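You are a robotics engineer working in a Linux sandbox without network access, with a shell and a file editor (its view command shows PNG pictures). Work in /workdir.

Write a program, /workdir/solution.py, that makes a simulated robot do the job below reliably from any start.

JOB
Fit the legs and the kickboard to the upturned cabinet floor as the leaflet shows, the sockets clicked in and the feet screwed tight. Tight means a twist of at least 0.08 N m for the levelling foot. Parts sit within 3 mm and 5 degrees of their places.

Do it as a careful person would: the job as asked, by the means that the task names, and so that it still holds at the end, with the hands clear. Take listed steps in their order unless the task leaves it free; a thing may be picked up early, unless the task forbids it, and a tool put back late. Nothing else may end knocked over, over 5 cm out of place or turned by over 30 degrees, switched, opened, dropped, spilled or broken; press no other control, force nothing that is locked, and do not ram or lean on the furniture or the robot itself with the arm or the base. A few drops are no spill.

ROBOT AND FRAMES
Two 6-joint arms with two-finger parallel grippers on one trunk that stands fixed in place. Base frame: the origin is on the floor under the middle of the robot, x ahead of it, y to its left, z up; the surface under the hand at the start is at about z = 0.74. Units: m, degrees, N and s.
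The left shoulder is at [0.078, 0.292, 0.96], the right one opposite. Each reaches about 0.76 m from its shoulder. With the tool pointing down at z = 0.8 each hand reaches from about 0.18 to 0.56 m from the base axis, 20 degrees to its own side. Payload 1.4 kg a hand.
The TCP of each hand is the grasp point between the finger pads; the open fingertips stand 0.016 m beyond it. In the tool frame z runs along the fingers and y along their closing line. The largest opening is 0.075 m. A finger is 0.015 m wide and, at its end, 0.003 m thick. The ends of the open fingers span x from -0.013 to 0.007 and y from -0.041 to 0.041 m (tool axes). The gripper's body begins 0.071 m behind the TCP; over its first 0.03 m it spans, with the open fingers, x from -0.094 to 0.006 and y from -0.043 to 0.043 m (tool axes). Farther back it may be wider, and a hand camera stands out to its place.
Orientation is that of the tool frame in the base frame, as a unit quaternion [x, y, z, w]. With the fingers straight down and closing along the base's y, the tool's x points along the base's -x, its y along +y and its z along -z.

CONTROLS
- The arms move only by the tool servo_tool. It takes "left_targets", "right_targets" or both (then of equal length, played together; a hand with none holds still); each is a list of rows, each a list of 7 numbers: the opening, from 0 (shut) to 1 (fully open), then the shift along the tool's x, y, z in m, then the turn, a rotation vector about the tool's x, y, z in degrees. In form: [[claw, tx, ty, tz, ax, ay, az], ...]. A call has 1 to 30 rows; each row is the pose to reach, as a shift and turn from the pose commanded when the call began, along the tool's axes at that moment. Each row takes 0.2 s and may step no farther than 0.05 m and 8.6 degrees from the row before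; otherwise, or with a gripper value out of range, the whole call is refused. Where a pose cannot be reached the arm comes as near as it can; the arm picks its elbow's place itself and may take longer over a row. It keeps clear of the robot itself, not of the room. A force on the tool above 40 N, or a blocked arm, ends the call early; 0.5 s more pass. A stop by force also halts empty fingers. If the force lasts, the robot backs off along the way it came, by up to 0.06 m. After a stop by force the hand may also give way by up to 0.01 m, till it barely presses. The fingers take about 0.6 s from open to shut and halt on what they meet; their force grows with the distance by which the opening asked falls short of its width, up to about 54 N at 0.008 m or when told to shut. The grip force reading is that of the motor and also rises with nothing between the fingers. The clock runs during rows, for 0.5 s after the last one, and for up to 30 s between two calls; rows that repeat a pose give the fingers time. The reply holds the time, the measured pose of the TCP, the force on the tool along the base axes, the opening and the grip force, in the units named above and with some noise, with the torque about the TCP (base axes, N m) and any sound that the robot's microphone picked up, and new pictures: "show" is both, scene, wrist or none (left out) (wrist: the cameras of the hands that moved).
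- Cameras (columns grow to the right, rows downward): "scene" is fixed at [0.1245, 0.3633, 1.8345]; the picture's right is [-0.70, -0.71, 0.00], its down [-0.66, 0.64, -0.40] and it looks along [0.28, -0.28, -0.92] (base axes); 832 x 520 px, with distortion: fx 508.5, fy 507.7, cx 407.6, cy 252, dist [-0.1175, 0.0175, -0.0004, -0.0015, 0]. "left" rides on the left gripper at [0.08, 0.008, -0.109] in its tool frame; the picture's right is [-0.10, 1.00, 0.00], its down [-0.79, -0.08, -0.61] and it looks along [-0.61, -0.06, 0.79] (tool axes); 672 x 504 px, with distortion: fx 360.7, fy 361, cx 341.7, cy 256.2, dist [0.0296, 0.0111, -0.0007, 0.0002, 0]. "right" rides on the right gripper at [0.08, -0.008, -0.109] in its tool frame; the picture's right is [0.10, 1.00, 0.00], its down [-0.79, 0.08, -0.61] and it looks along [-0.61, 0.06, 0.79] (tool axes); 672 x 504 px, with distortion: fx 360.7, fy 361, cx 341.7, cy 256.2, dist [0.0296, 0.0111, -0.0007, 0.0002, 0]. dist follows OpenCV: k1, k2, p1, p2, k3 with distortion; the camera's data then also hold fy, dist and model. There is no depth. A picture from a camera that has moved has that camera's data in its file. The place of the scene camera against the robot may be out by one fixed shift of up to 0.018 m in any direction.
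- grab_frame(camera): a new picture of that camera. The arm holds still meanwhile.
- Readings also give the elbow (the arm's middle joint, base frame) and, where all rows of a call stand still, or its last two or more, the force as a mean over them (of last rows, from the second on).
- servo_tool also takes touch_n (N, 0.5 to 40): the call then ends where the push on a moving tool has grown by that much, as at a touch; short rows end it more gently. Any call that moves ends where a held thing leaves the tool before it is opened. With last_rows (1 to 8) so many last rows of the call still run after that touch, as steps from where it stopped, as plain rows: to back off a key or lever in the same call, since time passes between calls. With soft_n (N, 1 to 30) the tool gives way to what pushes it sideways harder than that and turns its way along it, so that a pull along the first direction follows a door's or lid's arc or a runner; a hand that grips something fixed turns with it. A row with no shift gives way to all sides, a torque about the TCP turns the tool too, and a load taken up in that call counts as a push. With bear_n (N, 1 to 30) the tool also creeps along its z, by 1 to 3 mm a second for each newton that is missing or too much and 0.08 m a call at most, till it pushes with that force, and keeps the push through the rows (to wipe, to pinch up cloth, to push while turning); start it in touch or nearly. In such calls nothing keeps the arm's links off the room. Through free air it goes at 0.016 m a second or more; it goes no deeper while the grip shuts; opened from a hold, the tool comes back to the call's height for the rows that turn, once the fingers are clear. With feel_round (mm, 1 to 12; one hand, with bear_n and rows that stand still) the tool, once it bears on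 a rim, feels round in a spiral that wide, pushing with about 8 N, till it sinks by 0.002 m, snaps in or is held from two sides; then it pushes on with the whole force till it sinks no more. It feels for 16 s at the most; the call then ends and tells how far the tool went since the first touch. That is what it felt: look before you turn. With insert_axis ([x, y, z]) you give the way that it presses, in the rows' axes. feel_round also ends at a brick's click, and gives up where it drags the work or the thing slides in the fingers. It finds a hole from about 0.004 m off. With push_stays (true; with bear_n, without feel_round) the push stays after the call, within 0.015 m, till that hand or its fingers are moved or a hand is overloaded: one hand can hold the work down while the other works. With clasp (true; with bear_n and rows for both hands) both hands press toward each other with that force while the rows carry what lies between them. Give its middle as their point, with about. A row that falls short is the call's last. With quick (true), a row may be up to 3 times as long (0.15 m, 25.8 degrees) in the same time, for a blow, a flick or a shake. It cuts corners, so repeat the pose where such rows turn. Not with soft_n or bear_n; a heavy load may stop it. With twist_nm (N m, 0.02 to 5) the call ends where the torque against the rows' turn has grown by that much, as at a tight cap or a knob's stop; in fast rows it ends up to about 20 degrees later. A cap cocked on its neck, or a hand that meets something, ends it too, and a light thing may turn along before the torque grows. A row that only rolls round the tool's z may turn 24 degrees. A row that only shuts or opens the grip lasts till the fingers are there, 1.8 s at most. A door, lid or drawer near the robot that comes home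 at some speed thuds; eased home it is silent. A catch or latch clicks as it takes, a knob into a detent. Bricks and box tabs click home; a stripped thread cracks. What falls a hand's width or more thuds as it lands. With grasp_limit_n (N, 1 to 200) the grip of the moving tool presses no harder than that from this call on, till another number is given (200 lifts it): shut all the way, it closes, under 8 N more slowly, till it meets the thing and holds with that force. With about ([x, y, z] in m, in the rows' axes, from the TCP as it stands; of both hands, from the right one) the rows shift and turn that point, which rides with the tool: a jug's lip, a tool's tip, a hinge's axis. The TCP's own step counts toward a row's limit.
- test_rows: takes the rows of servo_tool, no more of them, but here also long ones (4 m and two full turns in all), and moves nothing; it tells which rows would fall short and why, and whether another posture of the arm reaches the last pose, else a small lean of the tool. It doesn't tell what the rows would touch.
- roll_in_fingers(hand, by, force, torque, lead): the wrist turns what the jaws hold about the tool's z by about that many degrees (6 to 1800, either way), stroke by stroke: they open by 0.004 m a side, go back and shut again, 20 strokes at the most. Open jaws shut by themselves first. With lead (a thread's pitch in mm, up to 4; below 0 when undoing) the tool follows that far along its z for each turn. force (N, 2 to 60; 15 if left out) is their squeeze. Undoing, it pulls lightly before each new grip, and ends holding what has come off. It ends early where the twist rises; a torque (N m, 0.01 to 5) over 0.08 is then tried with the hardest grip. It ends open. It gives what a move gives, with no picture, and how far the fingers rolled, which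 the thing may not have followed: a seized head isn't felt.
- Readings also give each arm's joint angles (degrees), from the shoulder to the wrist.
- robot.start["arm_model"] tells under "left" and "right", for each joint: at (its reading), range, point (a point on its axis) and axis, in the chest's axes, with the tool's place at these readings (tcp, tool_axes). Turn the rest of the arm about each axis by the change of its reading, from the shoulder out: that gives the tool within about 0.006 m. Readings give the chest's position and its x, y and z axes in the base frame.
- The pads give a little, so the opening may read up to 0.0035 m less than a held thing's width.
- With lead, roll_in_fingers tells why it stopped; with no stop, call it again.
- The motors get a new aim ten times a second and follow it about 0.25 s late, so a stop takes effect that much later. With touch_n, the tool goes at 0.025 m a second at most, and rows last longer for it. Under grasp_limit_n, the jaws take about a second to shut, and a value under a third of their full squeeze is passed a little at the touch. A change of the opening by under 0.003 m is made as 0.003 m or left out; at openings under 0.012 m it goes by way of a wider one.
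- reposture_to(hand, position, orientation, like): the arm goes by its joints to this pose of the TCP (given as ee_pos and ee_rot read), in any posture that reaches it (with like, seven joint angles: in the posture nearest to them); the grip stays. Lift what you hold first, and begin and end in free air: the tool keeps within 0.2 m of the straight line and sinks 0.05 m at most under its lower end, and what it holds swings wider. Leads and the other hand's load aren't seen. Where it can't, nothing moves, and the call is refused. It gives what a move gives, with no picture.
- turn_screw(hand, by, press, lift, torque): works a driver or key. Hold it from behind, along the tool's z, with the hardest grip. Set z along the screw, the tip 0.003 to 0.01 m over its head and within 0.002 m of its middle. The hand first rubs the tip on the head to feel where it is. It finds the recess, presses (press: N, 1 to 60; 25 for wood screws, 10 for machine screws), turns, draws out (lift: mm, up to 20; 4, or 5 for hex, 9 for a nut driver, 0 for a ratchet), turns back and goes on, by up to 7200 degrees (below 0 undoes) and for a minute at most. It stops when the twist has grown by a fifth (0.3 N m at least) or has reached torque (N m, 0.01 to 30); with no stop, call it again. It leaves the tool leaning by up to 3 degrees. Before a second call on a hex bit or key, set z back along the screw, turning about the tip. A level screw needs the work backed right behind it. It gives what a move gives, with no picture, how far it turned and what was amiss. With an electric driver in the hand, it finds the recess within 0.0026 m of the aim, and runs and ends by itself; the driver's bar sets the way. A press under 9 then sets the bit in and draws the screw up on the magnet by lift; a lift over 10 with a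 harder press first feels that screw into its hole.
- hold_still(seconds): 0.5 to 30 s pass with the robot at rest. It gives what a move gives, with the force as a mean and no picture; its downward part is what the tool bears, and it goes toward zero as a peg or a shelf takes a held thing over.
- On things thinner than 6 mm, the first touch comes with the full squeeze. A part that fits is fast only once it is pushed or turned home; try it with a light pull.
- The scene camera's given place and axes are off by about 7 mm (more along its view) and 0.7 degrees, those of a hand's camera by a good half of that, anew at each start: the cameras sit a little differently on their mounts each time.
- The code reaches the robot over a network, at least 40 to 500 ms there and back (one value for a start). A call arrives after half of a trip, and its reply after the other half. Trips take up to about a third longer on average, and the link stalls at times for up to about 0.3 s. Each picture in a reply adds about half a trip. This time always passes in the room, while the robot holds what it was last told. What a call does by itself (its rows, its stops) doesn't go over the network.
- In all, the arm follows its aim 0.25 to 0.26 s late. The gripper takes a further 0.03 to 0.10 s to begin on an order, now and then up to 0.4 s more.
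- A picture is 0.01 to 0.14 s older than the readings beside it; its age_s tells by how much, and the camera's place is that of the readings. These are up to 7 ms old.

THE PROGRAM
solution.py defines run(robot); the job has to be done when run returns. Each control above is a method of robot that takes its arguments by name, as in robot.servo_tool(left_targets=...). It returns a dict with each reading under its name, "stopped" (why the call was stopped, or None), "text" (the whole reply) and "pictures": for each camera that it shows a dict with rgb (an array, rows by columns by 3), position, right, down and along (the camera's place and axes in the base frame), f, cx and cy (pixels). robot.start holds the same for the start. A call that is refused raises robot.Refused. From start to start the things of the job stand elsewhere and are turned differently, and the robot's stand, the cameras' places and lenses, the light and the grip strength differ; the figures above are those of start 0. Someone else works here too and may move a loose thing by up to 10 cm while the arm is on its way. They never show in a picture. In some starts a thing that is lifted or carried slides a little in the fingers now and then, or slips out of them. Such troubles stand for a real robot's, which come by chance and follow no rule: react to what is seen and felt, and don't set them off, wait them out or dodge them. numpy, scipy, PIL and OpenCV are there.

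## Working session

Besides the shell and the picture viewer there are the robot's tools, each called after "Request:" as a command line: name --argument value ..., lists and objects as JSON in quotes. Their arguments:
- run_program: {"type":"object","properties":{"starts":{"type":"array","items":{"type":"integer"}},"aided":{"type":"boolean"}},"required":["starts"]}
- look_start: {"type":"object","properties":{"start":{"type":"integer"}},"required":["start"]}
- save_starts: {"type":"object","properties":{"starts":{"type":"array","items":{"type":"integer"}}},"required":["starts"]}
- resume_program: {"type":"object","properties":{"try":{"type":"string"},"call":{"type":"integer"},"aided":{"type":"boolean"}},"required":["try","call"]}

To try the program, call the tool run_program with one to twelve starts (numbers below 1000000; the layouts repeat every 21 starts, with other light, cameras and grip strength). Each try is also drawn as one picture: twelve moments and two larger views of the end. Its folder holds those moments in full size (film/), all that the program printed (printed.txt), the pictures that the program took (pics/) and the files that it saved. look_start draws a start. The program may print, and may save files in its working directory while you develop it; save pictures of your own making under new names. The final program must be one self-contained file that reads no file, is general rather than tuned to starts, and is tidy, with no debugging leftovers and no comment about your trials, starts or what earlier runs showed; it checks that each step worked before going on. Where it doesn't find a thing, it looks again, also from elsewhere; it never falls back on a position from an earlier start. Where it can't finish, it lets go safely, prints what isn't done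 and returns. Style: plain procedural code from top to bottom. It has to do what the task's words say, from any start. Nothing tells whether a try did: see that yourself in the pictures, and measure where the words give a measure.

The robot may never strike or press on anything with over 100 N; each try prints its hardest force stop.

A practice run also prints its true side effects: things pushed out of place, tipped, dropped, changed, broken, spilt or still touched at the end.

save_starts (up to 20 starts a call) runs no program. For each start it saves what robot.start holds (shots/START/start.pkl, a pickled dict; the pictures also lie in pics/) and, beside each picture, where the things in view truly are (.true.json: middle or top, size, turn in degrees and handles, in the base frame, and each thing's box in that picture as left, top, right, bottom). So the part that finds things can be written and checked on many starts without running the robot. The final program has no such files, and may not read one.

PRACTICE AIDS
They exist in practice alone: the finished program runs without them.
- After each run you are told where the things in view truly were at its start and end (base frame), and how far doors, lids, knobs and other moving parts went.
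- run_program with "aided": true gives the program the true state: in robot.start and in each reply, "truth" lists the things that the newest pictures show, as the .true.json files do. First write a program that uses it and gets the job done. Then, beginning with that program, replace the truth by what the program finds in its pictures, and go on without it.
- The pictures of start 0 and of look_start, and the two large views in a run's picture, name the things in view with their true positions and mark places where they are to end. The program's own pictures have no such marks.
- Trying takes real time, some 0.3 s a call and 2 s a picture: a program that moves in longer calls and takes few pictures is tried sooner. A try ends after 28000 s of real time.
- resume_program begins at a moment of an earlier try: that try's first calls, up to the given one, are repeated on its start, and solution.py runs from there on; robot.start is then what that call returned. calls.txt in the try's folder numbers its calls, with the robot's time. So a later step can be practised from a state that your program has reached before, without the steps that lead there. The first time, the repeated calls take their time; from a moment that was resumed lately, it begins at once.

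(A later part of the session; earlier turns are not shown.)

Request:
run_program --starts '[67,68,69,70,71,73,74,76,77,78,79,80]' --aided true

```text
start 67: the program ran to its end; ended at 2077 s after 853 calls; force stops 0; side effects: none; picture: runs/045_start67/film.png
truly, at the start (base frame, m): cabinet floor middle [0.434, 0.091, 0.748], turned 91.0 degrees; cabinet leg middle [0.278, 0.305, 0.787], turned 10.0 degrees; cabinet leg middle [0.603, 0.293, 0.787], turned -38.0 degrees; cabinet leg middle [0.668, 0.393, 0.787], turned 42.0 degrees; cabinet leg middle [0.666, 0.293, 0.787], turned 130.0 degrees; plinth clip middle [0.422, -0.186, 0.748], turned -126.0 degrees; plinth clip middle [0.663, -0.277, 0.748], turned 136.0 degrees; green kickboard middle [0.609, 0.08, 0.803], turned -90.0 degrees; leg socket middle [0.35, 0.33, 0.759], turned -86.0 degrees; levelling foot middle [0.506, -0.339, 0.772], turned 84.0 degrees; leg socket middle [0.333, 0.551, 0.759], turned -167.0 degrees; levelling foot middle [0.298, -0.229, 0.772], turned -67.0 degrees; leg socket middle [0.459, 0.321, 0.759], turned -106.0 degrees; levelling foot middle [0.432, -0.342, 0.772], turned -95.0 degrees; leg socket middle [0.371, 0.417, 0.759], turned -83.0 degrees; levelling foot middle [0.687, -0.131, 0.772], turned 95.0 degrees
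truly, at the end (base frame, m): cabinet floor middle [0.434, 0.092, 0.748], turned 91.0 degrees; cabinet leg middle [0.385, -0.024, 0.808], turned 0.0 degrees; cabinet leg middle [0.512, -0.021, 0.808], turned 1.0 degrees; cabinet leg middle [0.38, 0.206, 0.808], turned 90.0 degrees; cabinet leg middle [0.507, 0.209, 0.808], turned 89.0 degrees; plinth clip middle [0.373, -0.024, 0.792], turned 90.0 degrees; plinth clip middle [0.368, 0.206, 0.792], turned 91.0 degrees; green kickboard middle [0.337, 0.09, 0.813], turned 91.0 degrees; leg socket middle [0.38, 0.206, 0.765], turned -89.0 degrees; levelling foot middle [0.512, -0.021, 0.858], turned 62.0 degrees; leg socket middle [0.385, -0.024, 0.765], turned 91.0 degrees; levelling foot middle [0.507, 0.209, 0.858], turned 60.0 degrees; leg socket middle [0.512, -0.021, 0.765], turned -89.0 degrees; levelling foot middle [0.385, -0.024, 0.858], turned -59.0 degrees; leg socket middle [0.507, 0.209, 0.765], turned -89.0 degrees; levelling foot middle [0.38, 0.206, 0.858], turned 61.0 degrees
All parts are fitted.

start 68: the program ran to its end; ended at 2267 s after 889 calls; force stops 0; side effects: none; picture: runs/045_start68/film.png
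truly, at the start (base frame, m): cabinet floor middle [0.38, 0.08, 0.748], turned -90.0 degrees; cabinet leg middle [0.457, 0.307, 0.787], turned -163.0 degrees; cabinet leg middle [0.505, 0.542, 0.787], turned 63.0 degrees; cabinet leg middle [0.702, 0.244, 0.787], turned 108.0 degrees; plinth clip middle [0.278, -0.213, 0.748], turned -9.0 degrees; plinth clip middle [0.344, -0.297, 0.748], turned -79.0 degrees; green kickboard middle [0.559, 0.08, 0.803], turned -90.0 degrees; leg socket middle [0.374, 0.362, 0.759], turned -30.0 degrees; levelling foot middle [0.411, -0.129, 0.772], turned 126.0 degrees; leg socket middle [0.283, 0.411, 0.759], turned -81.0 degrees; levelling foot middle [0.603, -0.189, 0.764], turned -86.0 degrees; leg socket middle [0.368, 0.491, 0.759], turned -73.0 degrees; levelling foot middle [0.451, -0.342, 0.772], turned 23.0 degrees; leg socket middle [0.496, 0.415, 0.759], turned 15.0 degrees; levelling foot middle [0.646, 0.044, 0.772], turned -24.0 degrees
truly, at the end (base frame, m): cabinet floor middle [0.38, 0.08, 0.748], turned -90.0 degrees; cabinet leg middle [0.304, -0.034, 0.809], turned -3.0 degrees; cabinet leg middle [0.305, 0.195, 0.808], turned 177.0 degrees; cabinet leg middle [0.431, -0.034, 0.809], turned 0.0 degrees; cabinet leg middle [0.432, 0.195, 0.808], turned 178.0 degrees; plinth clip middle [0.442, 0.195, 0.792], turned -90.0 degrees; plinth clip middle [0.441, -0.035, 0.792], turned -90.0 degrees; green kickboard middle [0.473, 0.08, 0.813], turned -90.0 degrees; leg socket middle [0.305, 0.195, 0.765], turned -90.0 degrees; levelling foot middle [0.303, -0.034, 0.859], turned -152.0 degrees; leg socket middle [0.432, -0.035, 0.765], turned 180.0 degrees; levelling foot middle [0.305, 0.195, 0.858], turned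 88.0 degrees; leg socket middle [0.305, -0.035, 0.766], turned 180.0 degrees; levelling foot middle [0.431, -0.034, 0.858], turned 119.0 degrees; leg socket middle [0.432, 0.195, 0.765], turned 0.0 degrees; levelling foot middle [0.432, 0.195, 0.858], turned -92.0 degrees
Trouble: the clip hasn't stayed in its place.
Trouble: a foot isn't where it was.
All parts are fitted.

start 69: the program ran to its end; ended at 2172 s after 849 calls; force stops 0; side effects: none; picture: runs/045_start69/film.png
truly, at the start (base frame, m): cabinet floor middle [0.425, 0.086, 0.748], turned -82.0 degrees; cabinet leg middle [0.804, 0.383, 0.787], turned -41.0 degrees; cabinet leg middle [0.453, 0.37, 0.787], turned 90.0 degrees; cabinet leg middle [0.668, 0.366, 0.787], turned -158.0 degrees; cabinet leg middle [0.451, 0.517, 0.787], turned 54.0 degrees; plinth clip middle [0.641, -0.255, 0.748], turned 131.0 degrees; plinth clip middle [0.483, -0.348, 0.748], turned -19.0 degrees; green kickboard middle [0.609, 0.13, 0.803], turned -90.0 degrees; leg socket middle [0.366, 0.323, 0.759], turned 166.0 degrees; levelling foot middle [0.423, -0.098, 0.772], turned 17.0 degrees; leg socket middle [0.375, 0.432, 0.759], turned 143.0 degrees; levelling foot middle [0.378, -0.215, 0.772], turned -106.0 degrees; leg socket middle [0.523, 0.355, 0.759], turned 167.0 degrees; levelling foot middle [0.642, -0.091, 0.772], turned -119.0 degrees; leg socket middle [0.544, 0.558, 0.759], turned 175.0 degrees; levelling foot middle [0.39, -0.3, 0.772], turned -84.0 degrees
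truly, at the end (base frame, m): cabinet floor middle [0.425, 0.085, 0.748], turned -82.0 degrees; cabinet leg middle [0.334, 0.188, 0.809], turned -83.0 degrees; cabinet leg middle [0.367, -0.04, 0.809], turned 5.0 degrees; cabinet leg middle [0.492, -0.021, 0.808], turned 98.0 degrees; cabinet leg middle [0.46, 0.206, 0.809], turned 6.0 degrees; plinth clip middle [0.47, 0.209, 0.792], turned -79.0 degrees; plinth clip middle [0.502, -0.019, 0.792], turned -78.0 degrees; green kickboard middle [0.518, 0.1, 0.813], turned -82.0 degrees; leg socket middle [0.334, 0.188, 0.765], turned 98.0 degrees; levelling foot middle [0.46, 0.206, 0.858], turned 35.0 degrees; leg socket middle [0.46, 0.206, 0.765], turned 98.0 degrees; levelling foot middle [0.367, -0.04, 0.858], turned -85.0 degrees; leg socket middle [0.367, -0.04, 0.765], turned 98.0 degrees; levelling foot middle [0.334, 0.188, 0.858], turned -144.0 degrees; leg socket middle [0.493, -0.022, 0.765], turned 98.0 degrees; levelling foot middle [0.492, -0.021, 0.858], turned 7.0 degrees
All parts are fitted.

start 70: the program ran to its end; ended at 2059 s after 851 calls; force stops 0; side effects: none; picture: runs/045_start70/film.png
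truly, at the start (base frame, m): cabinet floor middle [0.461, 0.073, 0.748], turned -88.0 degrees; cabinet leg middle [0.642, 0.311, 0.787], turned -131.0 degrees; cabinet leg middle [0.37, 0.417, 0.787], turned -139.0 degrees; cabinet leg middle [0.569, 0.35, 0.787], turned -72.0 degrees; cabinet leg middle [0.746, 0.228, 0.787], turned -138.0 degrees; plinth clip middle [0.453, -0.193, 0.748], turned 89.0 degrees; plinth clip middle [0.448, -0.324, 0.748], turned -170.0 degrees; green kickboard middle [0.659, 0.08, 0.803], turned -90.0 degrees; leg socket middle [0.679, 0.423, 0.759], turned 44.0 degrees; levelling foot middle [0.337, -0.123, 0.772], turned 25.0 degrees; leg socket middle [0.387, 0.318, 0.759], turned 163.0 degrees; levelling foot middle [0.44, -0.112, 0.772], turned -39.0 degrees; leg socket middle [0.489, 0.329, 0.759], turned -54.0 degrees; levelling foot middle [0.546, -0.364, 0.772], turned -10.0 degrees; leg socket middle [0.508, 0.488, 0.759], turned 60.0 degrees; levelling foot middle [0.352, -0.282, 0.772], turned -114.0 degrees
truly, at the end (base frame, m): cabinet floor middle [0.461, 0.073, 0.748], turned -88.0 degrees; cabinet leg middle [0.516, -0.039, 0.808], turned -178.0 degrees; cabinet leg middle [0.382, 0.186, 0.808], turned 179.0 degrees; cabinet leg middle [0.508, 0.19, 0.808], turned -88.0 degrees; cabinet leg middle [0.389, -0.044, 0.809], turned -91.0 degrees; plinth clip middle [0.519, 0.19, 0.792], turned -89.0 degrees; plinth clip middle [0.526, -0.039, 0.792], turned -88.0 degrees; green kickboard middle [0.554, 0.077, 0.813], turned -88.0 degrees; leg socket middle [0.516, -0.04, 0.765], turned -88.0 degrees; levelling foot middle [0.382, 0.186, 0.858], turned 59.0 degrees; leg socket middle [0.509, 0.19, 0.765],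 turned -178.0 degrees; levelling foot middle [0.509, 0.19, 0.858], turned -89.0 degrees; leg socket middle [0.382, 0.186, 0.765], turned -88.0 degrees; levelling foot middle [0.389, -0.044, 0.858], turned 27.0 degrees; leg socket middle [0.389, -0.044, 0.765], turned 2.0 degrees; levelling foot middle [0.516, -0.04, 0.858], turned -88.0 degrees
All parts are fitted.

start 71: the program ran to its end; ended at 2380 s after 870 calls; force stops 0; side effects: none; picture: runs/045_start71/film.png
truly, at the start (base frame, m): cabinet floor middle [0.345, 0.077, 0.748], turned -88.0 degrees; cabinet leg middle [0.484, 0.297, 0.787], turned 169.0 degrees; cabinet leg middle [0.347, 0.344, 0.787], turned 43.0 degrees; cabinet leg middle [0.664, 0.364, 0.787], turned 77.0 degrees; cabinet leg middle [0.348, 0.543, 0.787], turned -16.0 degrees; plinth clip middle [0.258, -0.197, 0.748], turned -16.0 degrees; plinth clip middle [0.574, -0.173, 0.748], turned -150.0 degrees; green kickboard middle [0.509, 0.08, 0.803], turned -90.0 degrees; leg socket middle [0.268, 0.316, 0.759], turned 5.0 degrees; levelling foot middle [0.43, -0.115, 0.766], turned 44.0 degrees; leg socket middle [0.266, 0.472, 0.759], turned -176.0 degrees; levelling foot middle [0.341, -0.37, 0.772], turned 104.0 degrees; leg socket middle [0.637, 0.21, 0.759], turned 56.0 degrees; levelling foot middle [0.405, -0.27, 0.784], turned -90.0 degrees; leg socket middle [0.479, 0.384, 0.759], turned 176.0 degrees; levelling foot middle [0.454, -0.362, 0.772], turned 4.0 degrees
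truly, at the end (base frame, m): cabinet floor middle [0.346, 0.077, 0.748], turned -88.0 degrees; cabinet leg middle [0.401, -0.035, 0.809], turned -178.0 degrees; cabinet leg middle [0.274, -0.04, 0.809], turned -1.0 degrees; cabinet leg middle [0.394, 0.195, 0.808], turned 2.0 degrees; cabinet leg middle [0.267, 0.19, 0.809], turned -91.0 degrees; plinth clip middle [0.403, 0.195, 0.792], turned -87.0 degrees; plinth clip middle [0.41, -0.035, 0.792], turned -87.0 degrees; green kickboard middle [0.438, 0.083, 0.813], turned -88.0 degrees; leg socket middle [0.394, 0.194, 0.765], turned 92.0 degrees; levelling foot middle [0.394, 0.195, 0.858], turned -28.0 degrees; leg socket middle [0.274, -0.04, 0.765], turned 2.0 degrees; levelling foot middle [0.274, -0.04, 0.858], turned 179.0 degrees; leg socket middle [0.267, 0.19, 0.765], turned 2.0 degrees; levelling foot middle [0.4, -0.035, 0.858], turned -58.0 degrees; leg socket middle [0.401, -0.036, 0.765], turned 92.0 degrees; levelling foot middle [0.267, 0.19, 0.858], turned -5.0 degrees
Trouble: a clip isn't where it was.
Trouble: a foot isn't where it was.
All parts are fitted.

start 73: the program ran to its end; ended at 1907 s after 790 calls; force stops 0; side effects: none; picture: runs/045_start73/film.png
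truly, at the start (base frame, m): cabinet floor middle [0.385, 0.131, 0.748], turned -94.0 degrees; cabinet leg middle [0.525, 0.431, 0.787], turned 41.0 degrees; cabinet leg middle [0.302, 0.55, 0.787], turned 81.0 degrees; cabinet leg middle [0.638, 0.191, 0.787], turned -149.0 degrees; cabinet leg middle [0.641, 0.4, 0.787], turned -72.0 degrees; plinth clip middle [0.317, -0.194, 0.748], turned 7.0 degrees; plinth clip middle [0.511, -0.299, 0.748], turned 74.0 degrees; green kickboard middle [0.559, 0.13, 0.803], turned -90.0 degrees; leg socket middle [0.295, 0.404, 0.759], turned 83.0 degrees; levelling foot middle [0.375, -0.312, 0.772], turned -27.0 degrees; leg socket middle [0.417, 0.545, 0.759], turned 122.0 degrees; levelling foot middle [0.616, -0.21, 0.772], turned -90.0 degrees; leg socket middle [0.428, 0.394, 0.759], turned -172.0 degrees; levelling foot middle [0.242, -0.138, 0.772], turned -71.0 degrees; leg socket middle [0.634, 0.539, 0.759], turned 168.0 degrees; levelling foot middle [0.404, -0.06, 0.772], turned -1.0 degrees
truly, at the end (base frame, m): cabinet floor middle [0.384, 0.132, 0.748], turned -94.0 degrees; cabinet leg middle [0.427, 0.014, 0.809], turned -4.0 degrees; cabinet leg middle [0.301, 0.023, 0.808], turned -7.0 degrees; cabinet leg middle [0.444, 0.243, 0.808], turned -94.0 degrees; cabinet leg middle [0.318, 0.252, 0.808], turned -6.0 degrees; plinth clip middle [0.437, 0.013, 0.792], turned -94.0 degrees; plinth clip middle [0.454, 0.243, 0.792], turned -94.0 degrees; green kickboard middle [0.477, 0.125, 0.813], turned -94.0 degrees; leg socket middle [0.301, 0.023, 0.765], turned -4.0 degrees; levelling foot middle [0.301, 0.023, 0.858], turned 25.0 degrees; leg socket middle [0.318, 0.252, 0.765], turned 86.0 degrees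; levelling foot middle [0.428, 0.014, 0.858], turned -59.0 degrees; leg socket middle [0.445, 0.243, 0.765], turned 176.0 degrees; levelling foot middle [0.318, 0.252, 0.858], turned -63.0 degrees; leg socket middle [0.428, 0.013, 0.765], turned 176.0 degrees; levelling foot middle [0.444, 0.243, 0.858], turned 55.0 degrees
All parts are fitted.

start 74: the program ran to its end; ended at 3319 s after 1226 calls; force stops 0; side effects: none; picture: runs/045_start74/film.png
truly, at the start (base frame, m): cabinet floor middle [0.339, -0.006, 0.748], turned -88.0 degrees; cabinet leg middle [0.59, 0.279, 0.787], turned -59.0 degrees; cabinet leg middle [0.432, 0.317, 0.787], turned 66.0 degrees; cabinet leg middle [0.333, 0.432, 0.787], turned 78.0 degrees; cabinet leg middle [0.585, 0.064, 0.787], turned -92.0 degrees; plinth clip middle [0.271, -0.256, 0.748], turned -80.0 degrees; plinth clip middle [0.23, -0.349, 0.748], turned -92.0 degrees; green kickboard middle [0.509, 0.03, 0.803], turned -90.0 degrees; leg socket middle [0.292, 0.323, 0.759], turned -129.0 degrees; levelling foot middle [0.211, -0.085, 0.772], turned -124.0 degrees; leg socket middle [0.432, 0.417, 0.759], turned 121.0 degrees; levelling foot middle [0.308, -0.395, 0.772], turned -17.0 degrees; leg socket middle [0.576, 0.386, 0.759], turned 74.0 degrees; levelling foot middle [0.388, -0.406, 0.772], turned -8.0 degrees; leg socket middle [0.224, 0.471, 0.759], turned -31.0 degrees; levelling foot middle [0.58, -0.29, 0.772], turned 157.0 degrees
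truly, at the end (base frame, m): cabinet floor middle [0.339, -0.007, 0.748], turned -87.0 degrees; cabinet leg middle [0.385, 0.11, 0.808], turned -87.0 degrees; cabinet leg middle [0.269, -0.125, 0.809], turned 0.0 degrees; cabinet leg middle [0.396, -0.119, 0.808], turned -180.0 degrees; plinth clip middle [0.407, -0.119, 0.792], turned -88.0 degrees; plinth clip middle [0.395, 0.111, 0.792], turned -88.0 degrees; green kickboard middle [0.509, 0.03, 0.803], turned -90.0 degrees; leg socket middle [0.259, 0.105, 0.765], turned 93.0 degrees; leg socket middle [0.386, 0.111, 0.765], turned 93.0 degrees; levelling foot middle [0.258, 0.104, 0.858], turned 62.0 degrees; leg socket middle [0.396, -0.119, 0.765], turned 3.0 degrees; levelling foot middle [0.269, -0.125, 0.858], turned 60.0 degrees; levelling foot middle [0.396, -0.119, 0.858], turned -180.0 degrees
Trouble: a foot isn't where it was.
Trouble: no hand can take a foot to its place.
Trouble: no hand can take a foot to its place.
Trouble: no hand can take a foot to its place.
Trouble: no hand can take a foot to its place.
Trouble: no hand can take a foot to its place.
Trouble: no hand can take a foot to its place.
Trouble: no hand can take a foot to its place.
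Trouble: no hand can take a foot to its place.
Trouble: no hand can take a foot to its place.
Trouble: no hand can take a foot to its place.
Trouble: no hand can take a foot to its place.
Trouble: no hand can take a foot to its place.
Not done: 1 x foot not fitted, 1 x board not fitted.

start 76: the program ran to its end; ended at 2799 s after 1141 calls; force stops 0; side effects: none; picture: runs/045_start76/film.png
truly, at the start (base frame, m): cabinet floor middle [0.431, 0.104, 0.748], turned -88.0 degrees; cabinet leg middle [0.666, 0.1, 0.787], turned -125.0 degrees; cabinet leg middle [0.74, 0.328, 0.787], turned -61.0 degrees; cabinet leg middle [0.467, 0.335, 0.787], turned 159.0 degrees; cabinet leg middle [0.617, 0.509, 0.787], turned -12.0 degrees; plinth clip middle [0.461, -0.373, 0.748], turned 170.0 degrees; plinth clip middle [0.556, -0.34, 0.748], turned 120.0 degrees; green kickboard middle [0.609, 0.08, 0.803], turned -90.0 degrees; leg socket middle [0.386, 0.558, 0.759], turned -145.0 degrees; levelling foot middle [0.64, -0.338, 0.772], turned -71.0 degrees; leg socket middle [0.336, 0.421, 0.759], turned -71.0 degrees; levelling foot middle [0.664, -0.207, 0.772], turned 153.0 degrees; leg socket middle [0.588, 0.368, 0.759], turned -126.0 degrees; levelling foot middle [0.316, -0.336, 0.772], turned -9.0 degrees; leg socket middle [0.497, 0.505, 0.759], turned 98.0 degrees; levelling foot middle [0.371, -0.162, 0.772], turned 115.0 degrees
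truly, at the end (base frame, m): cabinet floor middle [0.432, 0.105, 0.748], turned -87.0 degrees; cabinet leg middle [0.351, 0.215, 0.809], turned 90.0 degrees; cabinet leg middle [0.363, -0.014, 0.808], turned 180.0 degrees; cabinet leg middle [0.477, 0.222, 0.809], turned 93.0 degrees; plinth clip middle [0.487, 0.223, 0.792], turned -85.0 degrees; green kickboard middle [0.525, 0.111, 0.813], turned -87.0 degrees; leg socket middle [0.477, 0.222, 0.765], turned -177.0 degrees; levelling foot middle [0.351, 0.215, 0.858], turned 120.0 degrees; leg socket middle [0.351, 0.215, 0.765], turned -87.0 degrees; levelling foot middle [0.489, -0.007, 0.858], turned 119.0 degrees; levelling foot middle [0.363, -0.014, 0.858], turned 29.0 degrees; leg socket middle [0.363, -0.014, 0.765], turned 3.0 degrees; levelling foot middle [0.477, 0.222, 0.858], turned 95.0 degrees
Trouble: the right arm was stopped: stopped in row 6 (right hand): the held thing left the tool; the commanded pose is now the measured one.
Trouble: the board isn't where it should be.
All parts are fitted.

start 77: the program ran to its end; ended at 2007 s after 866 calls; force stops 0; side effects: none; picture: runs/045_start77/film.png
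truly, at the start (base frame, m): cabinet floor middle [0.364, -0.006, 0.748], turned -91.0 degrees; cabinet leg middle [0.678, 0.014, 0.787], turned -8.0 degrees; cabinet leg middle [0.608, 0.257, 0.787], turned 70.0 degrees; cabinet leg middle [0.744, 0.248, 0.787], turned 60.0 degrees; cabinet leg middle [0.461, 0.363, 0.787], turned 105.0 degrees; plinth clip middle [0.283, -0.434, 0.748], turned 10.0 degrees; plinth clip middle [0.514, -0.414, 0.748], turned 115.0 degrees; green kickboard middle [0.559, 0.03, 0.803], turned -90.0 degrees; leg socket middle [0.294, 0.355, 0.759], turned 52.0 degrees; levelling foot middle [0.277, -0.288, 0.772], turned 49.0 degrees; leg socket middle [0.605, 0.441, 0.759], turned -88.0 degrees; levelling foot middle [0.365, -0.402, 0.772], turned -39.0 degrees; leg socket middle [0.429, 0.257, 0.759], turned -1.0 degrees; levelling foot middle [0.625, -0.227, 0.772], turned 173.0 degrees; leg socket middle [0.391, 0.478, 0.759], turned -126.0 degrees; levelling foot middle [0.63, -0.112, 0.772], turned 125.0 degrees
truly, at the end (base frame, m): cabinet floor middle [0.364, -0.006, 0.748], turned -90.0 degrees; cabinet leg middle [0.414, -0.121, 0.808], turned 0.0 degrees; cabinet leg middle [0.288, -0.121, 0.809], turned -3.0 degrees; cabinet leg middle [0.289, 0.11, 0.809], turned 87.0 degrees; plinth clip middle [0.424, -0.121, 0.792], turned -89.0 degrees; green kickboard middle [0.456, -0.005, 0.814], turned -90.0 degrees; levelling foot middle [0.288, -0.121, 0.858], turned 87.0 degrees; leg socket middle [0.415, -0.121, 0.765], turned 180.0 degrees; levelling foot middle [0.414, -0.121, 0.858], turned -1.0 degrees; leg socket middle [0.288, -0.12, 0.765], turned -90.0 degrees; levelling foot middle [0.416, 0.109, 0.858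], turned -150.0 degrees; leg socket middle [0.289, 0.11, 0.765], turned 180.0 degrees; levelling foot middle [0.289, 0.11, 0.858], turned -120.0 degrees
All parts are fitted.

start 78: the program ran to its end; ended at 2107 s after 904 calls; force stops 0; side effects: none; picture: runs/045_start78/film.png
truly, at the start (base frame, m): cabinet floor middle [0.38, -0.02, 0.748], turned -90.0 degrees; cabinet leg middle [0.629, -0.021, 0.787], turned 70.0 degrees; cabinet leg middle [0.592, 0.344, 0.787], turned -159.0 degrees; cabinet leg middle [0.256, 0.42, 0.787], turned -42.0 degrees; cabinet leg middle [0.491, 0.209, 0.787], turned 106.0 degrees; plinth clip middle [0.268, -0.256, 0.748], turned -116.0 degrees; plinth clip middle [0.352, -0.273, 0.748], turned 69.0 degrees; green kickboard middle [0.559, -0.02, 0.803], turned -90.0 degrees; leg socket middle [0.414, 0.445, 0.759], turned 65.0 degrees; levelling foot middle [0.627, -0.398, 0.772], turned -70.0 degrees; leg socket middle [0.398, 0.263, 0.759], turned -90.0 degrees; levelling foot middle [0.6, -0.31, 0.759], turned 74.0 degrees; leg socket middle [0.31, 0.275, 0.759], turned 160.0 degrees; levelling foot middle [0.456, -0.234, 0.772], turned -94.0 degrees; leg socket middle [0.631, 0.197, 0.759], turned 47.0 degrees; levelling foot middle [0.345, -0.465, 0.772], turned -97.0 degrees
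truly, at the end (base frame, m): cabinet floor middle [0.38, -0.02, 0.748], turned -90.0 degrees; cabinet leg middle [0.431, -0.135, 0.808], turned 0.0 degrees; cabinet leg middle [0.432, 0.095, 0.808], turned -90.0 degrees; plinth clip middle [0.441, -0.135, 0.792], turned -90.0 degrees; plinth clip middle [0.441, 0.095, 0.792], turned -90.0 degrees; green kickboard middle [0.472, -0.019, 0.813], turned -90.0 degrees; levelling foot middle [0.431, -0.135, 0.858], turned 31.0 degrees; leg socket middle [0.432, 0.095, 0.765], turned -90.0 degrees; levelling foot middle [0.431, 0.095, 0.858], turned 58.0 degrees; leg socket middle [0.305, -0.135, 0.765], turned 90.0 degrees; levelling foot middle [0.305, 0.095, 0.858], turned -125.0 degrees; leg socket middle [0.432, -0.135, 0.765], turned 0.0 degrees; levelling foot middle [0.306, -0.136, 0.858], turned -33.0 degrees
Trouble: a foot isn't where it was.
All parts are fitted.

start 79: the program ran to its end; ended at 2220 s after 919 calls; force stops 0; side effects: none; picture: runs/045_start79/film.png
truly, at the start (base frame, m): cabinet floor middle [0.372, 0.029, 0.748], turned -93.0 degrees; cabinet leg middle [0.261, 0.441, 0.787], turned -60.0 degrees; cabinet leg middle [0.388, 0.28, 0.787], turned -168.0 degrees; cabinet leg middle [0.748, 0.339, 0.787], turned 169.0 degrees; cabinet leg middle [0.708, 0.163, 0.787], turned 15.0 degrees; plinth clip middle [0.61, -0.401, 0.748], turned 93.0 degrees; plinth clip middle [0.375, -0.243, 0.748], turned -145.0 degrees; green kickboard middle [0.559, 0.03, 0.803], turned -90.0 degrees; leg socket middle [0.513, 0.265, 0.759], turned 177.0 degrees; levelling foot middle [0.254, -0.199, 0.772], turned -145.0 degrees; leg socket middle [0.485, 0.385, 0.759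], turned -17.0 degrees; levelling foot middle [0.597, -0.229, 0.772], turned -141.0 degrees; leg socket middle [0.387, 0.393, 0.759], turned -147.0 degrees; levelling foot middle [0.267, -0.36, 0.772], turned 142.0 degrees; leg socket middle [0.632, 0.411, 0.759], turned -85.0 degrees; levelling foot middle [0.464, -0.422, 0.772], turned -68.0 degrees
truly, at the end (base frame, m): cabinet floor middle [0.372, 0.03, 0.748], turned -93.0 degrees; cabinet leg middle [0.429, 0.142, 0.808], turned -93.0 degrees; cabinet leg middle [0.303, 0.148, 0.808], turned 175.0 degrees; cabinet leg middle [0.418, -0.087, 0.808], turned 178.0 degrees; cabinet leg middle [0.291, -0.082, 0.809], turned -96.0 degrees; plinth clip middle [0.428, -0.088, 0.792], turned -93.0 degrees; plinth clip middle [0.439, 0.142, 0.792], turned -93.0 degrees; green kickboard middle [0.465, 0.025, 0.813], turned -93.0 degrees; leg socket middle [0.303, 0.148, 0.765], turned 87.0 degrees; levelling foot middle [0.429, 0.142, 0.858], turned -154.0 degrees; leg socket middle [0.291, -0.081, 0.765], turned -93.0 degrees; levelling foot middle [0.303, 0.148, 0.858], turned -94.0 degrees; leg socket middle [0.43, 0.142, 0.765], turned 177.0 degrees; levelling foot middle [0.418, -0.087, 0.858], turned -152.0 degrees; leg socket middle [0.418, -0.088, 0.765], turned -93.0 degrees; levelling foot middle [0.291, -0.082, 0.858], turned -6.0 degrees
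Trouble: a clip isn't where it was.
Trouble: the right arm was stopped: out of reach.
All parts are fitted.

start 80: the program ran to its end; ended at 2156 s after 875 calls; force stops 0; side effects: none; picture: runs/045_start80/film.png
truly, at the start (base frame, m): cabinet floor middle [0.439, -0.021, 0.748], turned -96.0 degrees; cabinet leg middle [0.447, 0.359, 0.787], turned -102.0 degrees; cabinet leg middle [0.452, 0.219, 0.787], turned 2.0 degrees; cabinet leg middle [0.569, 0.35, 0.787], turned 27.0 degrees; cabinet leg middle [0.426, 0.44, 0.787], turned 0.0 degrees; plinth clip middle [0.398, -0.341, 0.748], turned -68.0 degrees; plinth clip middle [0.317, -0.292, 0.748], turned 172.0 degrees; green kickboard middle [0.609, -0.02, 0.803], turned -90.0 degrees; leg socket middle [0.529, 0.266, 0.759], turned 54.0 degrees; levelling foot middle [0.457, -0.259, 0.783], turned -41.0 degrees; leg socket middle [0.811, 0.247, 0.759], turned -73.0 degrees; levelling foot middle [0.665, -0.316, 0.772], turned -29.0 degrees; leg socket middle [0.327, 0.284, 0.759], turned -138.0 degrees; levelling foot middle [0.372, -0.448, 0.772], turned 4.0 degrees; leg socket middle [0.7, 0.145, 0.759], turned -77.0 degrees; levelling foot middle [0.476, -0.454, 0.772], turned 130.0 degrees
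truly, at the end (base frame, m): cabinet floor middle [0.439, -0.022, 0.748], turned -96.0 degrees; cabinet leg middle [0.352, -0.129, 0.808], turned 172.0 degrees; cabinet leg middle [0.502, 0.087, 0.808], turned -6.0 degrees; cabinet leg middle [0.478, -0.142, 0.808], turned -96.0 degrees; plinth clip middle [0.488, -0.144, 0.792], turned -98.0 degrees; plinth clip middle [0.512, 0.085, 0.792], turned -99.0 degrees; green kickboard middle [0.531, -0.034, 0.813], turned -96.0 degrees; levelling foot middle [0.352, -0.129, 0.858], turned -8.0 degrees; leg socket middle [0.352, -0.129, 0.765], turned 174.0 degrees; levelling foot middle [0.502, 0.087, 0.858], turned 22.0 degrees; levelling foot middle [0.478, -0.142, 0.858], turned 55.0 degrees; leg socket middle [0.479, -0.142, 0.765], turned -6.0 degrees; levelling foot middle [0.376, 0.1, 0.858], turned -96.0 degrees
All parts are fitted.
```

```bash
cd /workdir/tmp && export OMP_NUM_THREADS=1 OPENBLAS_NUM_THREADS=1 && cat sm.py && python3 sm.py '045_*' 2>&1 | cut -c1-260 | head -120
```

```text
import sys,re,glob
# sm.py RUNPATTERN : one line a step
for d in sorted(sum([glob.glob('/workdir/runs/'+p) for p in sys.argv[1:]],[]),key=lambda s:(s.split('start')[0],int(s.split('start')[1]))):
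    print('==',d.split('/')[-1]); seg=[]; segs=[]
    for l in open(d+'/out.txt'):
        if ' STATE' in l: segs.append(seg); seg=[]
        seg.append(l)
    segs.append(seg)
    for s in segs[1:]:
        t=''.join(s); n=s[0].split()[0]; o=[]
        m=re.search(r'PLAN (\w+) \[(.*?)\] tilt (\d+) (\w+) seat (\w+) slant (\d+) pad \[(.*?)\]',t)
        if m: o.append('%s(%s)%s %s>%s s%s p%s'%(m[1],','.join(x.rstrip('.') for x in m[2].split()[:2]),'' if int(m[3])<10 else 't'+m[3],m[4][0],m[5][0],m[6],m[7].split()[-1].rstrip('.')))
        m=re.search(r'STROKE (\w+) (\d+) (\S+)',t)
        if m: o.append('screw %s n%s p%s strokes %d h %s'%(m[1][0],m[2],m[3],t.count(' turned '),','.join('%.0f'%float(x) for x in re.findall(r'foot height (\S+)',t))))
        for k in ('at grasp','hover','landed','pushed','sliding'):
            if ' '+k+' ' in t: o.append('%s%d'%(k.split()[-1][:3],t.count(' '+k+' ')))
        if 'snap' in t: o.append('snap')
        o+=['!'+x[:50] for x in re.findall(r"'heard': '((?!snap).*?)'",t)]
        o+=['!stop:'+x[:28] for x in re.findall(r"'stopped': .stopped in row \d+ \(\w+ hand\): (?!the twist|the torque)(.*?);",t)]
        o+=['TROUBLE '+x[:50] for x in re.findall(r'TROUBLE (.*)',t)]
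        if 'Traceback' in t: o.append('CRASH '+t[t.index('Traceback'):][-200:])
        o+=re.findall(r'cpu \d+ s',t)
        print(n,s[0].split()[1],*o)
== 045_start67
100 230s socket(448,328) l>0 s20 p29 gra1 hov1 lan1 snap
122 306s socket(360,422) l>1 s10 p28 gra1 hov2 lan1 snap
144 351s socket(319,554) l>2 s10 p28 gra1 hov1 lan1 snap
165 397s socket(341,334) l>3 s10 p28 gra1 hov5 lan3 snap
200 465s leg(594,303) l>0 s25 p61 gra1 hov1 lan1 pus1
221 510s leg(269,308) l>1 s10 p60
223 521s leg(655,403) l>1 s35 p62
225 529s leg(655,304) l>1 s35 p62 gra2 hov3 lan1 pus1
251 584s leg(269,308) l>2 s10 p60 gra1 hov2 lan1 pus1
273 632s leg(657,404) l>3 s35 p62
274 638s leg(657,402) l>3 s35 p62
276 643s leg(657,403) l>3 s35 p62
277 647s leg(657,403) l>3 s35 p62
278 650s leg(658,403) l>3 s35 p62 gra2 hov1 lan1 pus1
299 693s clip(415,-174) r>2 s12 p13 gra1 hov2 lan1 pus1
330 764s clip(673,-257) r>N s32 p15 gra1
348 807s clip(408,63) l>3 s12 p13 gra1 hov1 lan1 pus1
374 867s foot(510,-331) r>0 s25 p53 gra1 hov2 lan1 pus1
400 926s screw r n21 p28 strokes 29 h 13,12,11,10,8,7,5,4,3,2,2
479 1133s foot(300,-225) l>1 s25 p53 gra2 hov1 lan1 pus1
507 1200s screw l n27 p4 strokes 22 h 13,14,12,11,9,7,5,4,2,2
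584 1400s foot(436,-335) r>2 s10 p52 gra1 hov1 lan1 pus1
607 1452s screw r n27 p0 strokes 22 h 14,14,13,11,9,8,6,4,2,3
675 1634s foot(686,-119) r>N s50 p54 gra1
695 1681s foot(457,134) l>3 s10 p52 gra1 hov1 lan1 pus1
718 1734s screw l n27 p0 strokes 21 h 14,14,12,11,9,8,6,4,3
777 1894s board(609,90) l>N s48 p105 gra2
808 1967s board(389,501) l>0 s12 p103 gra1 sli6
853 2077s cpu 158 s
== 045_start68
98 234s socket(496,402) l>2 s10 p28 gra1 hov1 lan1 snap
119 308s socket(283,404) l>3 s10 p28 gra1 hov2 lan1 snap
142 361s socket(374,353) l>0 s10 p28 gra1 hov2 lan1 snap
164 412s socket(371,482) l>1 s10 p28 gra1 hov2 lan1 snap
186 462s leg(696,224) l>2 s40 p62 gra1 hov2 lan1 pus1
209 522s leg(508,528) l>3 s15 p60
210 531s leg(509,529) l>3 s15 p60 gra1 hov6 lan1 pus1
242 603s leg(453,295) l>0 s10 p60 gra1 hov1 lan1 pus1
264 652s leg(224,294) l>1 s0 p60 gra1 hov2 lan1 pus1
287 706s clip(258,-229) r>2 s40 p15 gra1 hov3 lan1 pus1 TROUBLE the clip hasn't stayed in its place
363 886s clip(426,184) l>2 s12 p13 gra1 hov3 lan1 pus1
391 953s clip(313,-306) r>3 s12 p13 gra1 hov2 lan1 pus1
422 1023s foot(585,-205)t84 r>N s31 p52 gra2
442 1084s foot(346,25)t69 l>2 s64 p52 TROUBLE a foot isn't where it was
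496 1230s foot(635,26) l>2 s40 p54 gra1 hov2 lan1 pus1
522 1305s screw l n27 p0 strokes 28 h 13,13,12,10,8,6,5,3,2
588 1477s foot(428,-354) r>3 s10 p52 gra1 hov1 lan1 pus1
614 1546s screw r n27 p0 strokes 14 h 15,16,14,12,11,9,7,6,4
668 1706s foot(346,25)t72 l>0 s57 p52 gra1 hov2 lan1 pus1
695 1776s screw l n27 p0 strokes 21 h 14,13,12,10,8,7,5,3,2
755 1935s foot(394,-139) r>1 s10 p52 gra1 hov2 lan1 pus1
782 2003s screw r n27 p0 strokes 21 h 14,15,12,11,9,8,6,4,4
841 2166s board(553,64) l>0 s18 p103 gra2 sli6
889 2267s cpu 264 s
== 045_start69
93 222s socket(530,573) l>3 s20 p29 gra1 hov5 lan1 snap
125 323s socket(363,440) l>2 s10 p28 gra1 hov2 lan1 snap
147 376s socket(515,367) l>1 s10 p28 gra1 hov2 lan1 snap
170 428s socket(358,331) l>0 s10 p28 gra1 hov2 lan1 snap
193 479s leg(795,403) l>N s71 p84
194 490s leg(796,403) l>N s75 p84
196 500s leg(795,403) l>N s74 p84
198 508s leg(795,403) l>N s74 p84
200 517s leg(795,402) l>N s75 p84
201 524s leg(795,403) l>N s75 p84 gra1
221 575s leg(658,381) l>3 s30 p61 gra1 hov4 lan1 pus1
252 649s leg(438,528) l>2 s10 p60 gra1 hov4 lan1 pus1
281 715s leg(348,117) l>1 s10 p60
283 722s leg(444,381) l>1 s10 p60 gra1 hov3 lan1 pus1
309 781s leg(348,116) l>0 s10 p60 gra1 hov2 lan1 pus1
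331 830s clip(490,-348) r>3 s20 p14 gra1 hov3 lan1 pus1
365 911s clip(657,-232) r>N s33 p18 gra1
385 960s clip(346,120) l>2 s12 p13 gra1 hov4 lan3 pus2
427 1059s foot(399,-292) r>3 s25 p53 gra1 hov1 lan1 pus1
452 1125s screw r n23 p24 strokes 34 h 13,12,11,9,8,6,5,3,2,0,1
537 1350s foot(425,-88) l>2 s15 p52 gra3 hov1 lan1 pus1
567 1425s screw l n27 p0 strokes 22 h 15,15,13,12,9,8,6,5,3,4
632 1607s foot(384,-207) r>1 s10 p52 gra1 hov1 lan1 pus1
657 1669s screw r n27 p0 strokes 21 h 14,14,13,11,9,7,5,4,3
717 1837s foot(644,-76) r>0 s40 p54 gra1 hov1 lan1 pus1
740 1892s screw l n27 p0 strokes 21 h 14,14,13,11,10,8,6,4,3
804 2070s board(610,144) l>0 s45 p105 gra2 sli6
849 2172s cpu 190 s
== 045_start70
96 222s socket(679,415) l>N s40 p30 gra1
117 297s socket(384,32) r>3 s15 p29 gra1 hov7 lan2 snap
157 381s socket(388,313) l>2 s10 p28 gra1 hov3 lan1 snap
183 437s socket(511,481) l>1 s10 p28 gra1 hov2 lan1 snap
205 488s socket(489,323) l>0 s10 p28 gra1 hov1 lan1 snap
226 533s leg(745,218) l>N s54 p85 gra1
245 581s leg(642,301) l>3 s30 p61
246 589s leg(642,303) l>3 s30 p61
248 597s leg(642,302) l>3 s30 p61 gra1 hov1 lan1 pus1
270 644s leg(570,342) l>2 s15 p60 gra1 hov1 lan1 pus1
293 693s leg(435,102) l>1 s10 p60
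294 699s leg(434,99) l>1 s10 p60 gra1 hov1 lan1 pus1
314 742s leg(372,411) l>0 s10 p60 gra1 hov1 lan1 pus1
335 787s clip(435,-319) r>3 s20 p14 gra1 hov6 lan1 pus1
371 864s clip(456,-199) r>N s12 p16 gra1
391 909s clip(386,34) l>2 s12 p13 gra1 hov2 lan1 pus1
422 978s foot(343,-286) r>3 s20 p53 gra1 hov2 lan1 pus1
448 1042s screw r n21 p20 strokes 25 h 13,13,12,10,9,7,7,5,4,2,1,2
529 1259s foot(434,-117) l>2 s25 p53 gra1 hov3 lan1 pus1
560 1333s screw l n27 p4 strokes 21 h 13,14,12,10,9,7,5,4,1
620 1502s foot(535,-371) r>1 s10 p52 gra1 hov1 lan1 pus1
647 1564s screw r n27 p0 strokes 21 h 14,15,13,12,10,8,6,5,4
706 1724s foot(331,-127) l>0 s10 p52 gra1 hov1 lan1 pus1
732 1782s screw l n27 p0 strokes 22 h 14,14,12,10,8,7,5,3,2,2
799 1957s board(660,70) l>0 s45 p105 gra1 sli6
851 2059s cpu 172 s
== 045_start71
98 250s socket(470,384) l>3 s10 p28 gra1 hov1 lan1 snap
119 328s socket(258,314) l>2 s10 p28 gra1 hov1 lan1 snap
139 379s socket(255,471) l>1 s10 p28 gra1 hov3 lan1 snap
165 444s socket(627,210) l>0 s25 p30 gra3 hov4 lan1 snap
197 523s leg(473,297) l>3 s10 p60 gra1 hov1 lan1 pus1
219 583s leg(652,364) l>2 s30 p61 gra1 hov1 lan1 pus1
241 646s leg(339,544) l>1 s10 p60
243 656s leg(337,342) l>1 s10 p60 gra1 hov1 lan1 pus1
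```

```bash
cd /workdir && grep -H " lean " runs/045_*/out.txt | sed 's/runs\/045_//; s/\/out.txt//' | awk '{printf "%s | ", $0; if (NR%4==0) print ""}'; echo; grep -c "pressed" runs/045_*/out.txt; grep -n "TROUBLE\|PLAN\|WORLD" runs/045_start74/out.txt | cut -c1-250 | sed -n '1,60p'
```

```text
start67:479 1133s lean [0.95 3.92] | start67:572 1376s lean [-3.71  2.49] | start67:675 1634s lean [-3.81 -1.96] | start67:777 1894s lean [1.72 0.13] | 
start68:588 1477s lean [-2.78 -1.42] | start68:668 1706s lean [-1.06 -1.57] | start68:755 1935s lean [-1.11  0.91] | start68:841 2166s lean [-0.33 -3.52] | 
start69:537 1350s lean [ 1.57 -1.5 ] | start69:632 1607s lean [ 0.75 -2.04] | start69:717 1837s lean [-0.75 -2.48] | start69:804 2070s lean [-2.6  -0.95] | 
start70:529 1259s lean [ 2.54 -1.66] | start70:620 1502s lean [-2.35 -0.29] | start70:706 1724s lean [-0.49 -2.98] | start70:799 1957s lean [ 1.38 -2.4 ] | 
start71:485 1314s lean [ 0.81 -1.9 ] | start71:641 1782s lean [ 2.78 -3.79] | start71:735 2039s lean [ 1.06 -2.08] | start71:830 2295s lean [ 1.24 -2.53] | 
start73:483 1133s lean [-0.91 -1.86] | start73:574 1377s lean [-1.4  -0.93] | start73:658 1585s lean [-0.47 -1.4 ] | start73:747 1812s lean [-0.06  1.07] | 
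start74:494 1218s lean [-0.42 -2.54] | start74:574 1432s lean [-0.41 -2.78] | start74:671 1683s lean [ 0.78 -1.87] | start76:686 1649s lean [-1.56 -4.26] | 
start76:785 1895s lean [-3.02 -0.25] | start76:874 2125s lean [3.65 0.3 ] | start76:988 2418s lean [ 1.34 -2.79] | start77:489 1150s lean [-0.4  -1.96] | 
start77:576 1372s lean [-0.68 -1.9 ] | start77:659 1580s lean [ 0.24 -1.86] | start77:823 1925s lean [ 0.5 -0.7] | start78:581 1338s lean [ 1.31 -0.26] | 
start78:673 1571s lean [-1.77 -0.47] | start78:761 1792s lean [2.89 0.93] | start78:856 2015s lean [ 0.22 -2.52] | start79:518 1231s lean [ 0.82 -3.84] | 
start79:603 1452s lean [-0.33 -2.18] | start79:697 1688s lean [ 0.49 -0.38] | start79:780 1899s lean [-0.38 -1.35] | start80:537 1303s lean [-0.25  1.39] | 
start80:620 1533s lean [-1.12 -1.97] | start80:714 1784s lean [ 0.45 -2.22] | start80:802 2015s lean [2.64 0.57] | 
runs/045_start67/out.txt:5
runs/045_start68/out.txt:0
runs/045_start69/out.txt:0
runs/045_start70/out.txt:0
runs/045_start71/out.txt:5
runs/045_start73/out.txt:0
runs/045_start74/out.txt:0
runs/045_start76/out.txt:5
runs/045_start77/out.txt:0
runs/045_start78/out.txt:0
runs/045_start79/out.txt:0
runs/045_start80/out.txt:0
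171:96 229s WORLD floor[332, -16, 748] block[429, -293, 762] board[508, 14, 802] stand[508, 14, 755] leaflet[730, -290, 872] leg[437, 305, 787] clip[247, -265, 748] leg[592, 261, 788] leg[342, 424, 787] foot[562, -307, 773] socket[297, 316, 758] foot
173:96 229s PLAN socket [583. 370. 759.] tilt 0 left seat 3 slant 20 pad [ 0.  0. 29.] [-7. 59. 64. 37. 93. 10.]
211:125 320s PLAN socket [440. 405. 759.] tilt 0 left seat 2 slant 10 pad [ 0.  0. 28.] [-15.  40. 100.  31.  87. -15.]
245:149 376s PLAN socket [233. 466. 758.] tilt 0 left seat 1 slant 10 pad [ 0.  0. 28.] [-42.  14. 142.  18.  82. -51.]
285:178 444s PLAN socket [297. 316. 758.] tilt 0 left seat 0 slant 10 pad [ 0.  0. 28.] [ -7.  14. 142.  21.  99.  72.]
313:200 496s PLAN leg [579.  47. 787.] tilt 0 left seat 3 slant 25 pad [ 0.  0. 61.] [27. 66. 43. 47. 96. 13.]
407:245 602s PLAN leg [592. 261. 788.] tilt 1 left seat 2 slant 15 pad [ 0.  0. 60.] [ 4. 65. 45. 56. 89. -1.]
444:268 658s PLAN leg [437. 305. 787.] tilt 0 left seat 1 slant 10 pad [ 0.  0. 60.] [ -1.  32. 103.  34.  89.  -5.]
474:290 707s PLAN leg [342. 424. 787.] tilt 0 left seat 0 slant 10 pad [ 0.  0. 60.] [-24.  20. 123.  27.  91.   7.]
503:312 757s PLAN clip [ 247. -265.  748.] tilt 0 right seat 3 slant 4 pad [ 0.  0. 12.] [ 10.  20. 140.  25.  89.   1.]
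537:340 821s PLAN foot [ 290. -404.  772.] tilt 0 right seat None slant 10 pad [ 0.  0. 52.] [-24.  11. 137.  23.  90.  -3.] to [358.  19. 756.] tilt 0
553:357 867s PLAN clip [ 203. -354.  747.] tilt 0 right seat None slant 12 pad [ 0.  0. 12.] [-13.  21. 143.  29.  93. -16.] to [259. -52. 756.] tilt 0
569:376 914s PLAN clip [263. -51. 764.] tilt 0 left seat 2 slant 8 pad [ 0.  0. 12.] [58. 42. 94. 38. 96. 50.]
613:410 990s PLAN foot [ 562. -307.  773.] tilt 0 right seat 3 slant 10 pad [ 0.  0. 52.] [-1. 62. 51. 58. 90.  3.]
706:494 1218s PLAN foot [ 370. -418.  773.] tilt 0 right seat 1 slant 10 pad [ 0.  0. 52.] [-21.  25. 117.  29.  92.  12.]
795:574 1432s PLAN foot [360.  19. 788.] tilt 0 right seat 0 slant 10 pad [ 0.  0. 52.] [47. 43. 82. 45. 90.  3.]
902:671 1683s PLAN foot [ 588. -317.  756.] tilt 73 right seat None slant 30 pad [ 0.  0. 52.] [-5. 55. 77. 20. 86. 19.] to [231. -68. 781.] tilt 88
906:675 1709s TROUBLE a foot isn't where it was
1014:719 1811s WORLD floor[333, -17, 748] block[429, -293, 762] board[508, 15, 802] stand[508, 14, 755] leaflet[730, -290, 872] foot[203, -91, 773]
1016:719 1811s TROUBLE no hand can take a foot to its place
1054:765 1954s WORLD floor[332, -16, 748] block[429, -293, 762] board[507, 15, 803] stand[508, 14, 755] leaflet[730, -290, 872] foot[203, -89, 772]
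1056:765 1954s TROUBLE no hand can take a foot to its place
1093:810 2084s WORLD floor[332, -16, 748] block[429, -293, 762] board[508, 15, 803] stand[508, 14, 755] leaflet[730, -290, 872] foot[202, -89, 773]
1095:810 2084s TROUBLE no hand can take a foot to its place
1133:856 2219s WORLD floor[332, -16, 748] block[429, -293, 762] board[508, 15, 802] stand[508, 14, 755] leaflet[730, -290, 872] foot[201, -91, 773]
1135:856 2219s TROUBLE no hand can take a foot to its place
1173:904 2355s WORLD floor[333, -15, 748] block[429, -293, 762] board[507, 15, 803] stand[508, 14, 755] leaflet[730, -290, 872] foot[203, -89, 773]
1175:904 2355s TROUBLE no hand can take a foot to its place
1214:949 2488s WORLD floor[332, -16, 748] block[429, -293, 762] board[507, 14, 802] stand[508, 14, 755] leaflet[730, -290, 872] foot[202, -91, 772]
1216:949 2488s TROUBLE no hand can take a foot to its place
1254:996 2620s WORLD floor[333, -16, 748] block[429, -293, 762] board[508, 15, 803] stand[508, 14, 755] leaflet[730, -290, 872] foot[202, -89, 772]
1256:996 2620s TROUBLE no hand can take a foot to its place
1293:1043 2754s WORLD floor[332, -16, 748] block[429, -293, 762] board[507, 15, 803] stand[508, 14, 755] leaflet[730, -290, 872] foot[202, -88, 772]
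1295:1043 2754s TROUBLE no hand can take a foot to its place
1332:1087 2883s WORLD floor[332, -15, 748] block[429, -293, 762] board[508, 15, 804] stand[508, 14, 755] leaflet[730, -290, 872] foot[203, -89, 772]
1334:1087 2883s TROUBLE no hand can take a foot to its place
1372:1134 3023s WORLD floor[332, -16, 748] block[429, -293, 762] board[507, 15, 803] stand[508, 14, 755] leaflet[730, -290, 872] foot[203, -90, 773]
1374:1134 3023s TROUBLE no hand can take a foot to its place
1412:1179 3155s WORLD floor[331, -16, 748] block[429, -293, 762] board[507, 15, 803] stand[508, 14, 755] leaflet[730, -290, 872] foot[201, -90, 772]
1414:1179 3155s TROUBLE no hand can take a foot to its place
1452:1224 3290s WORLD floor[333, -16, 748] block[429, -293, 762] board[508, 14, 803] stand[508, 14, 755] leaflet[730, -290, 872] foot[202, -91, 771]
1454:1224 3290s TROUBLE no hand can take a foot to its place
```

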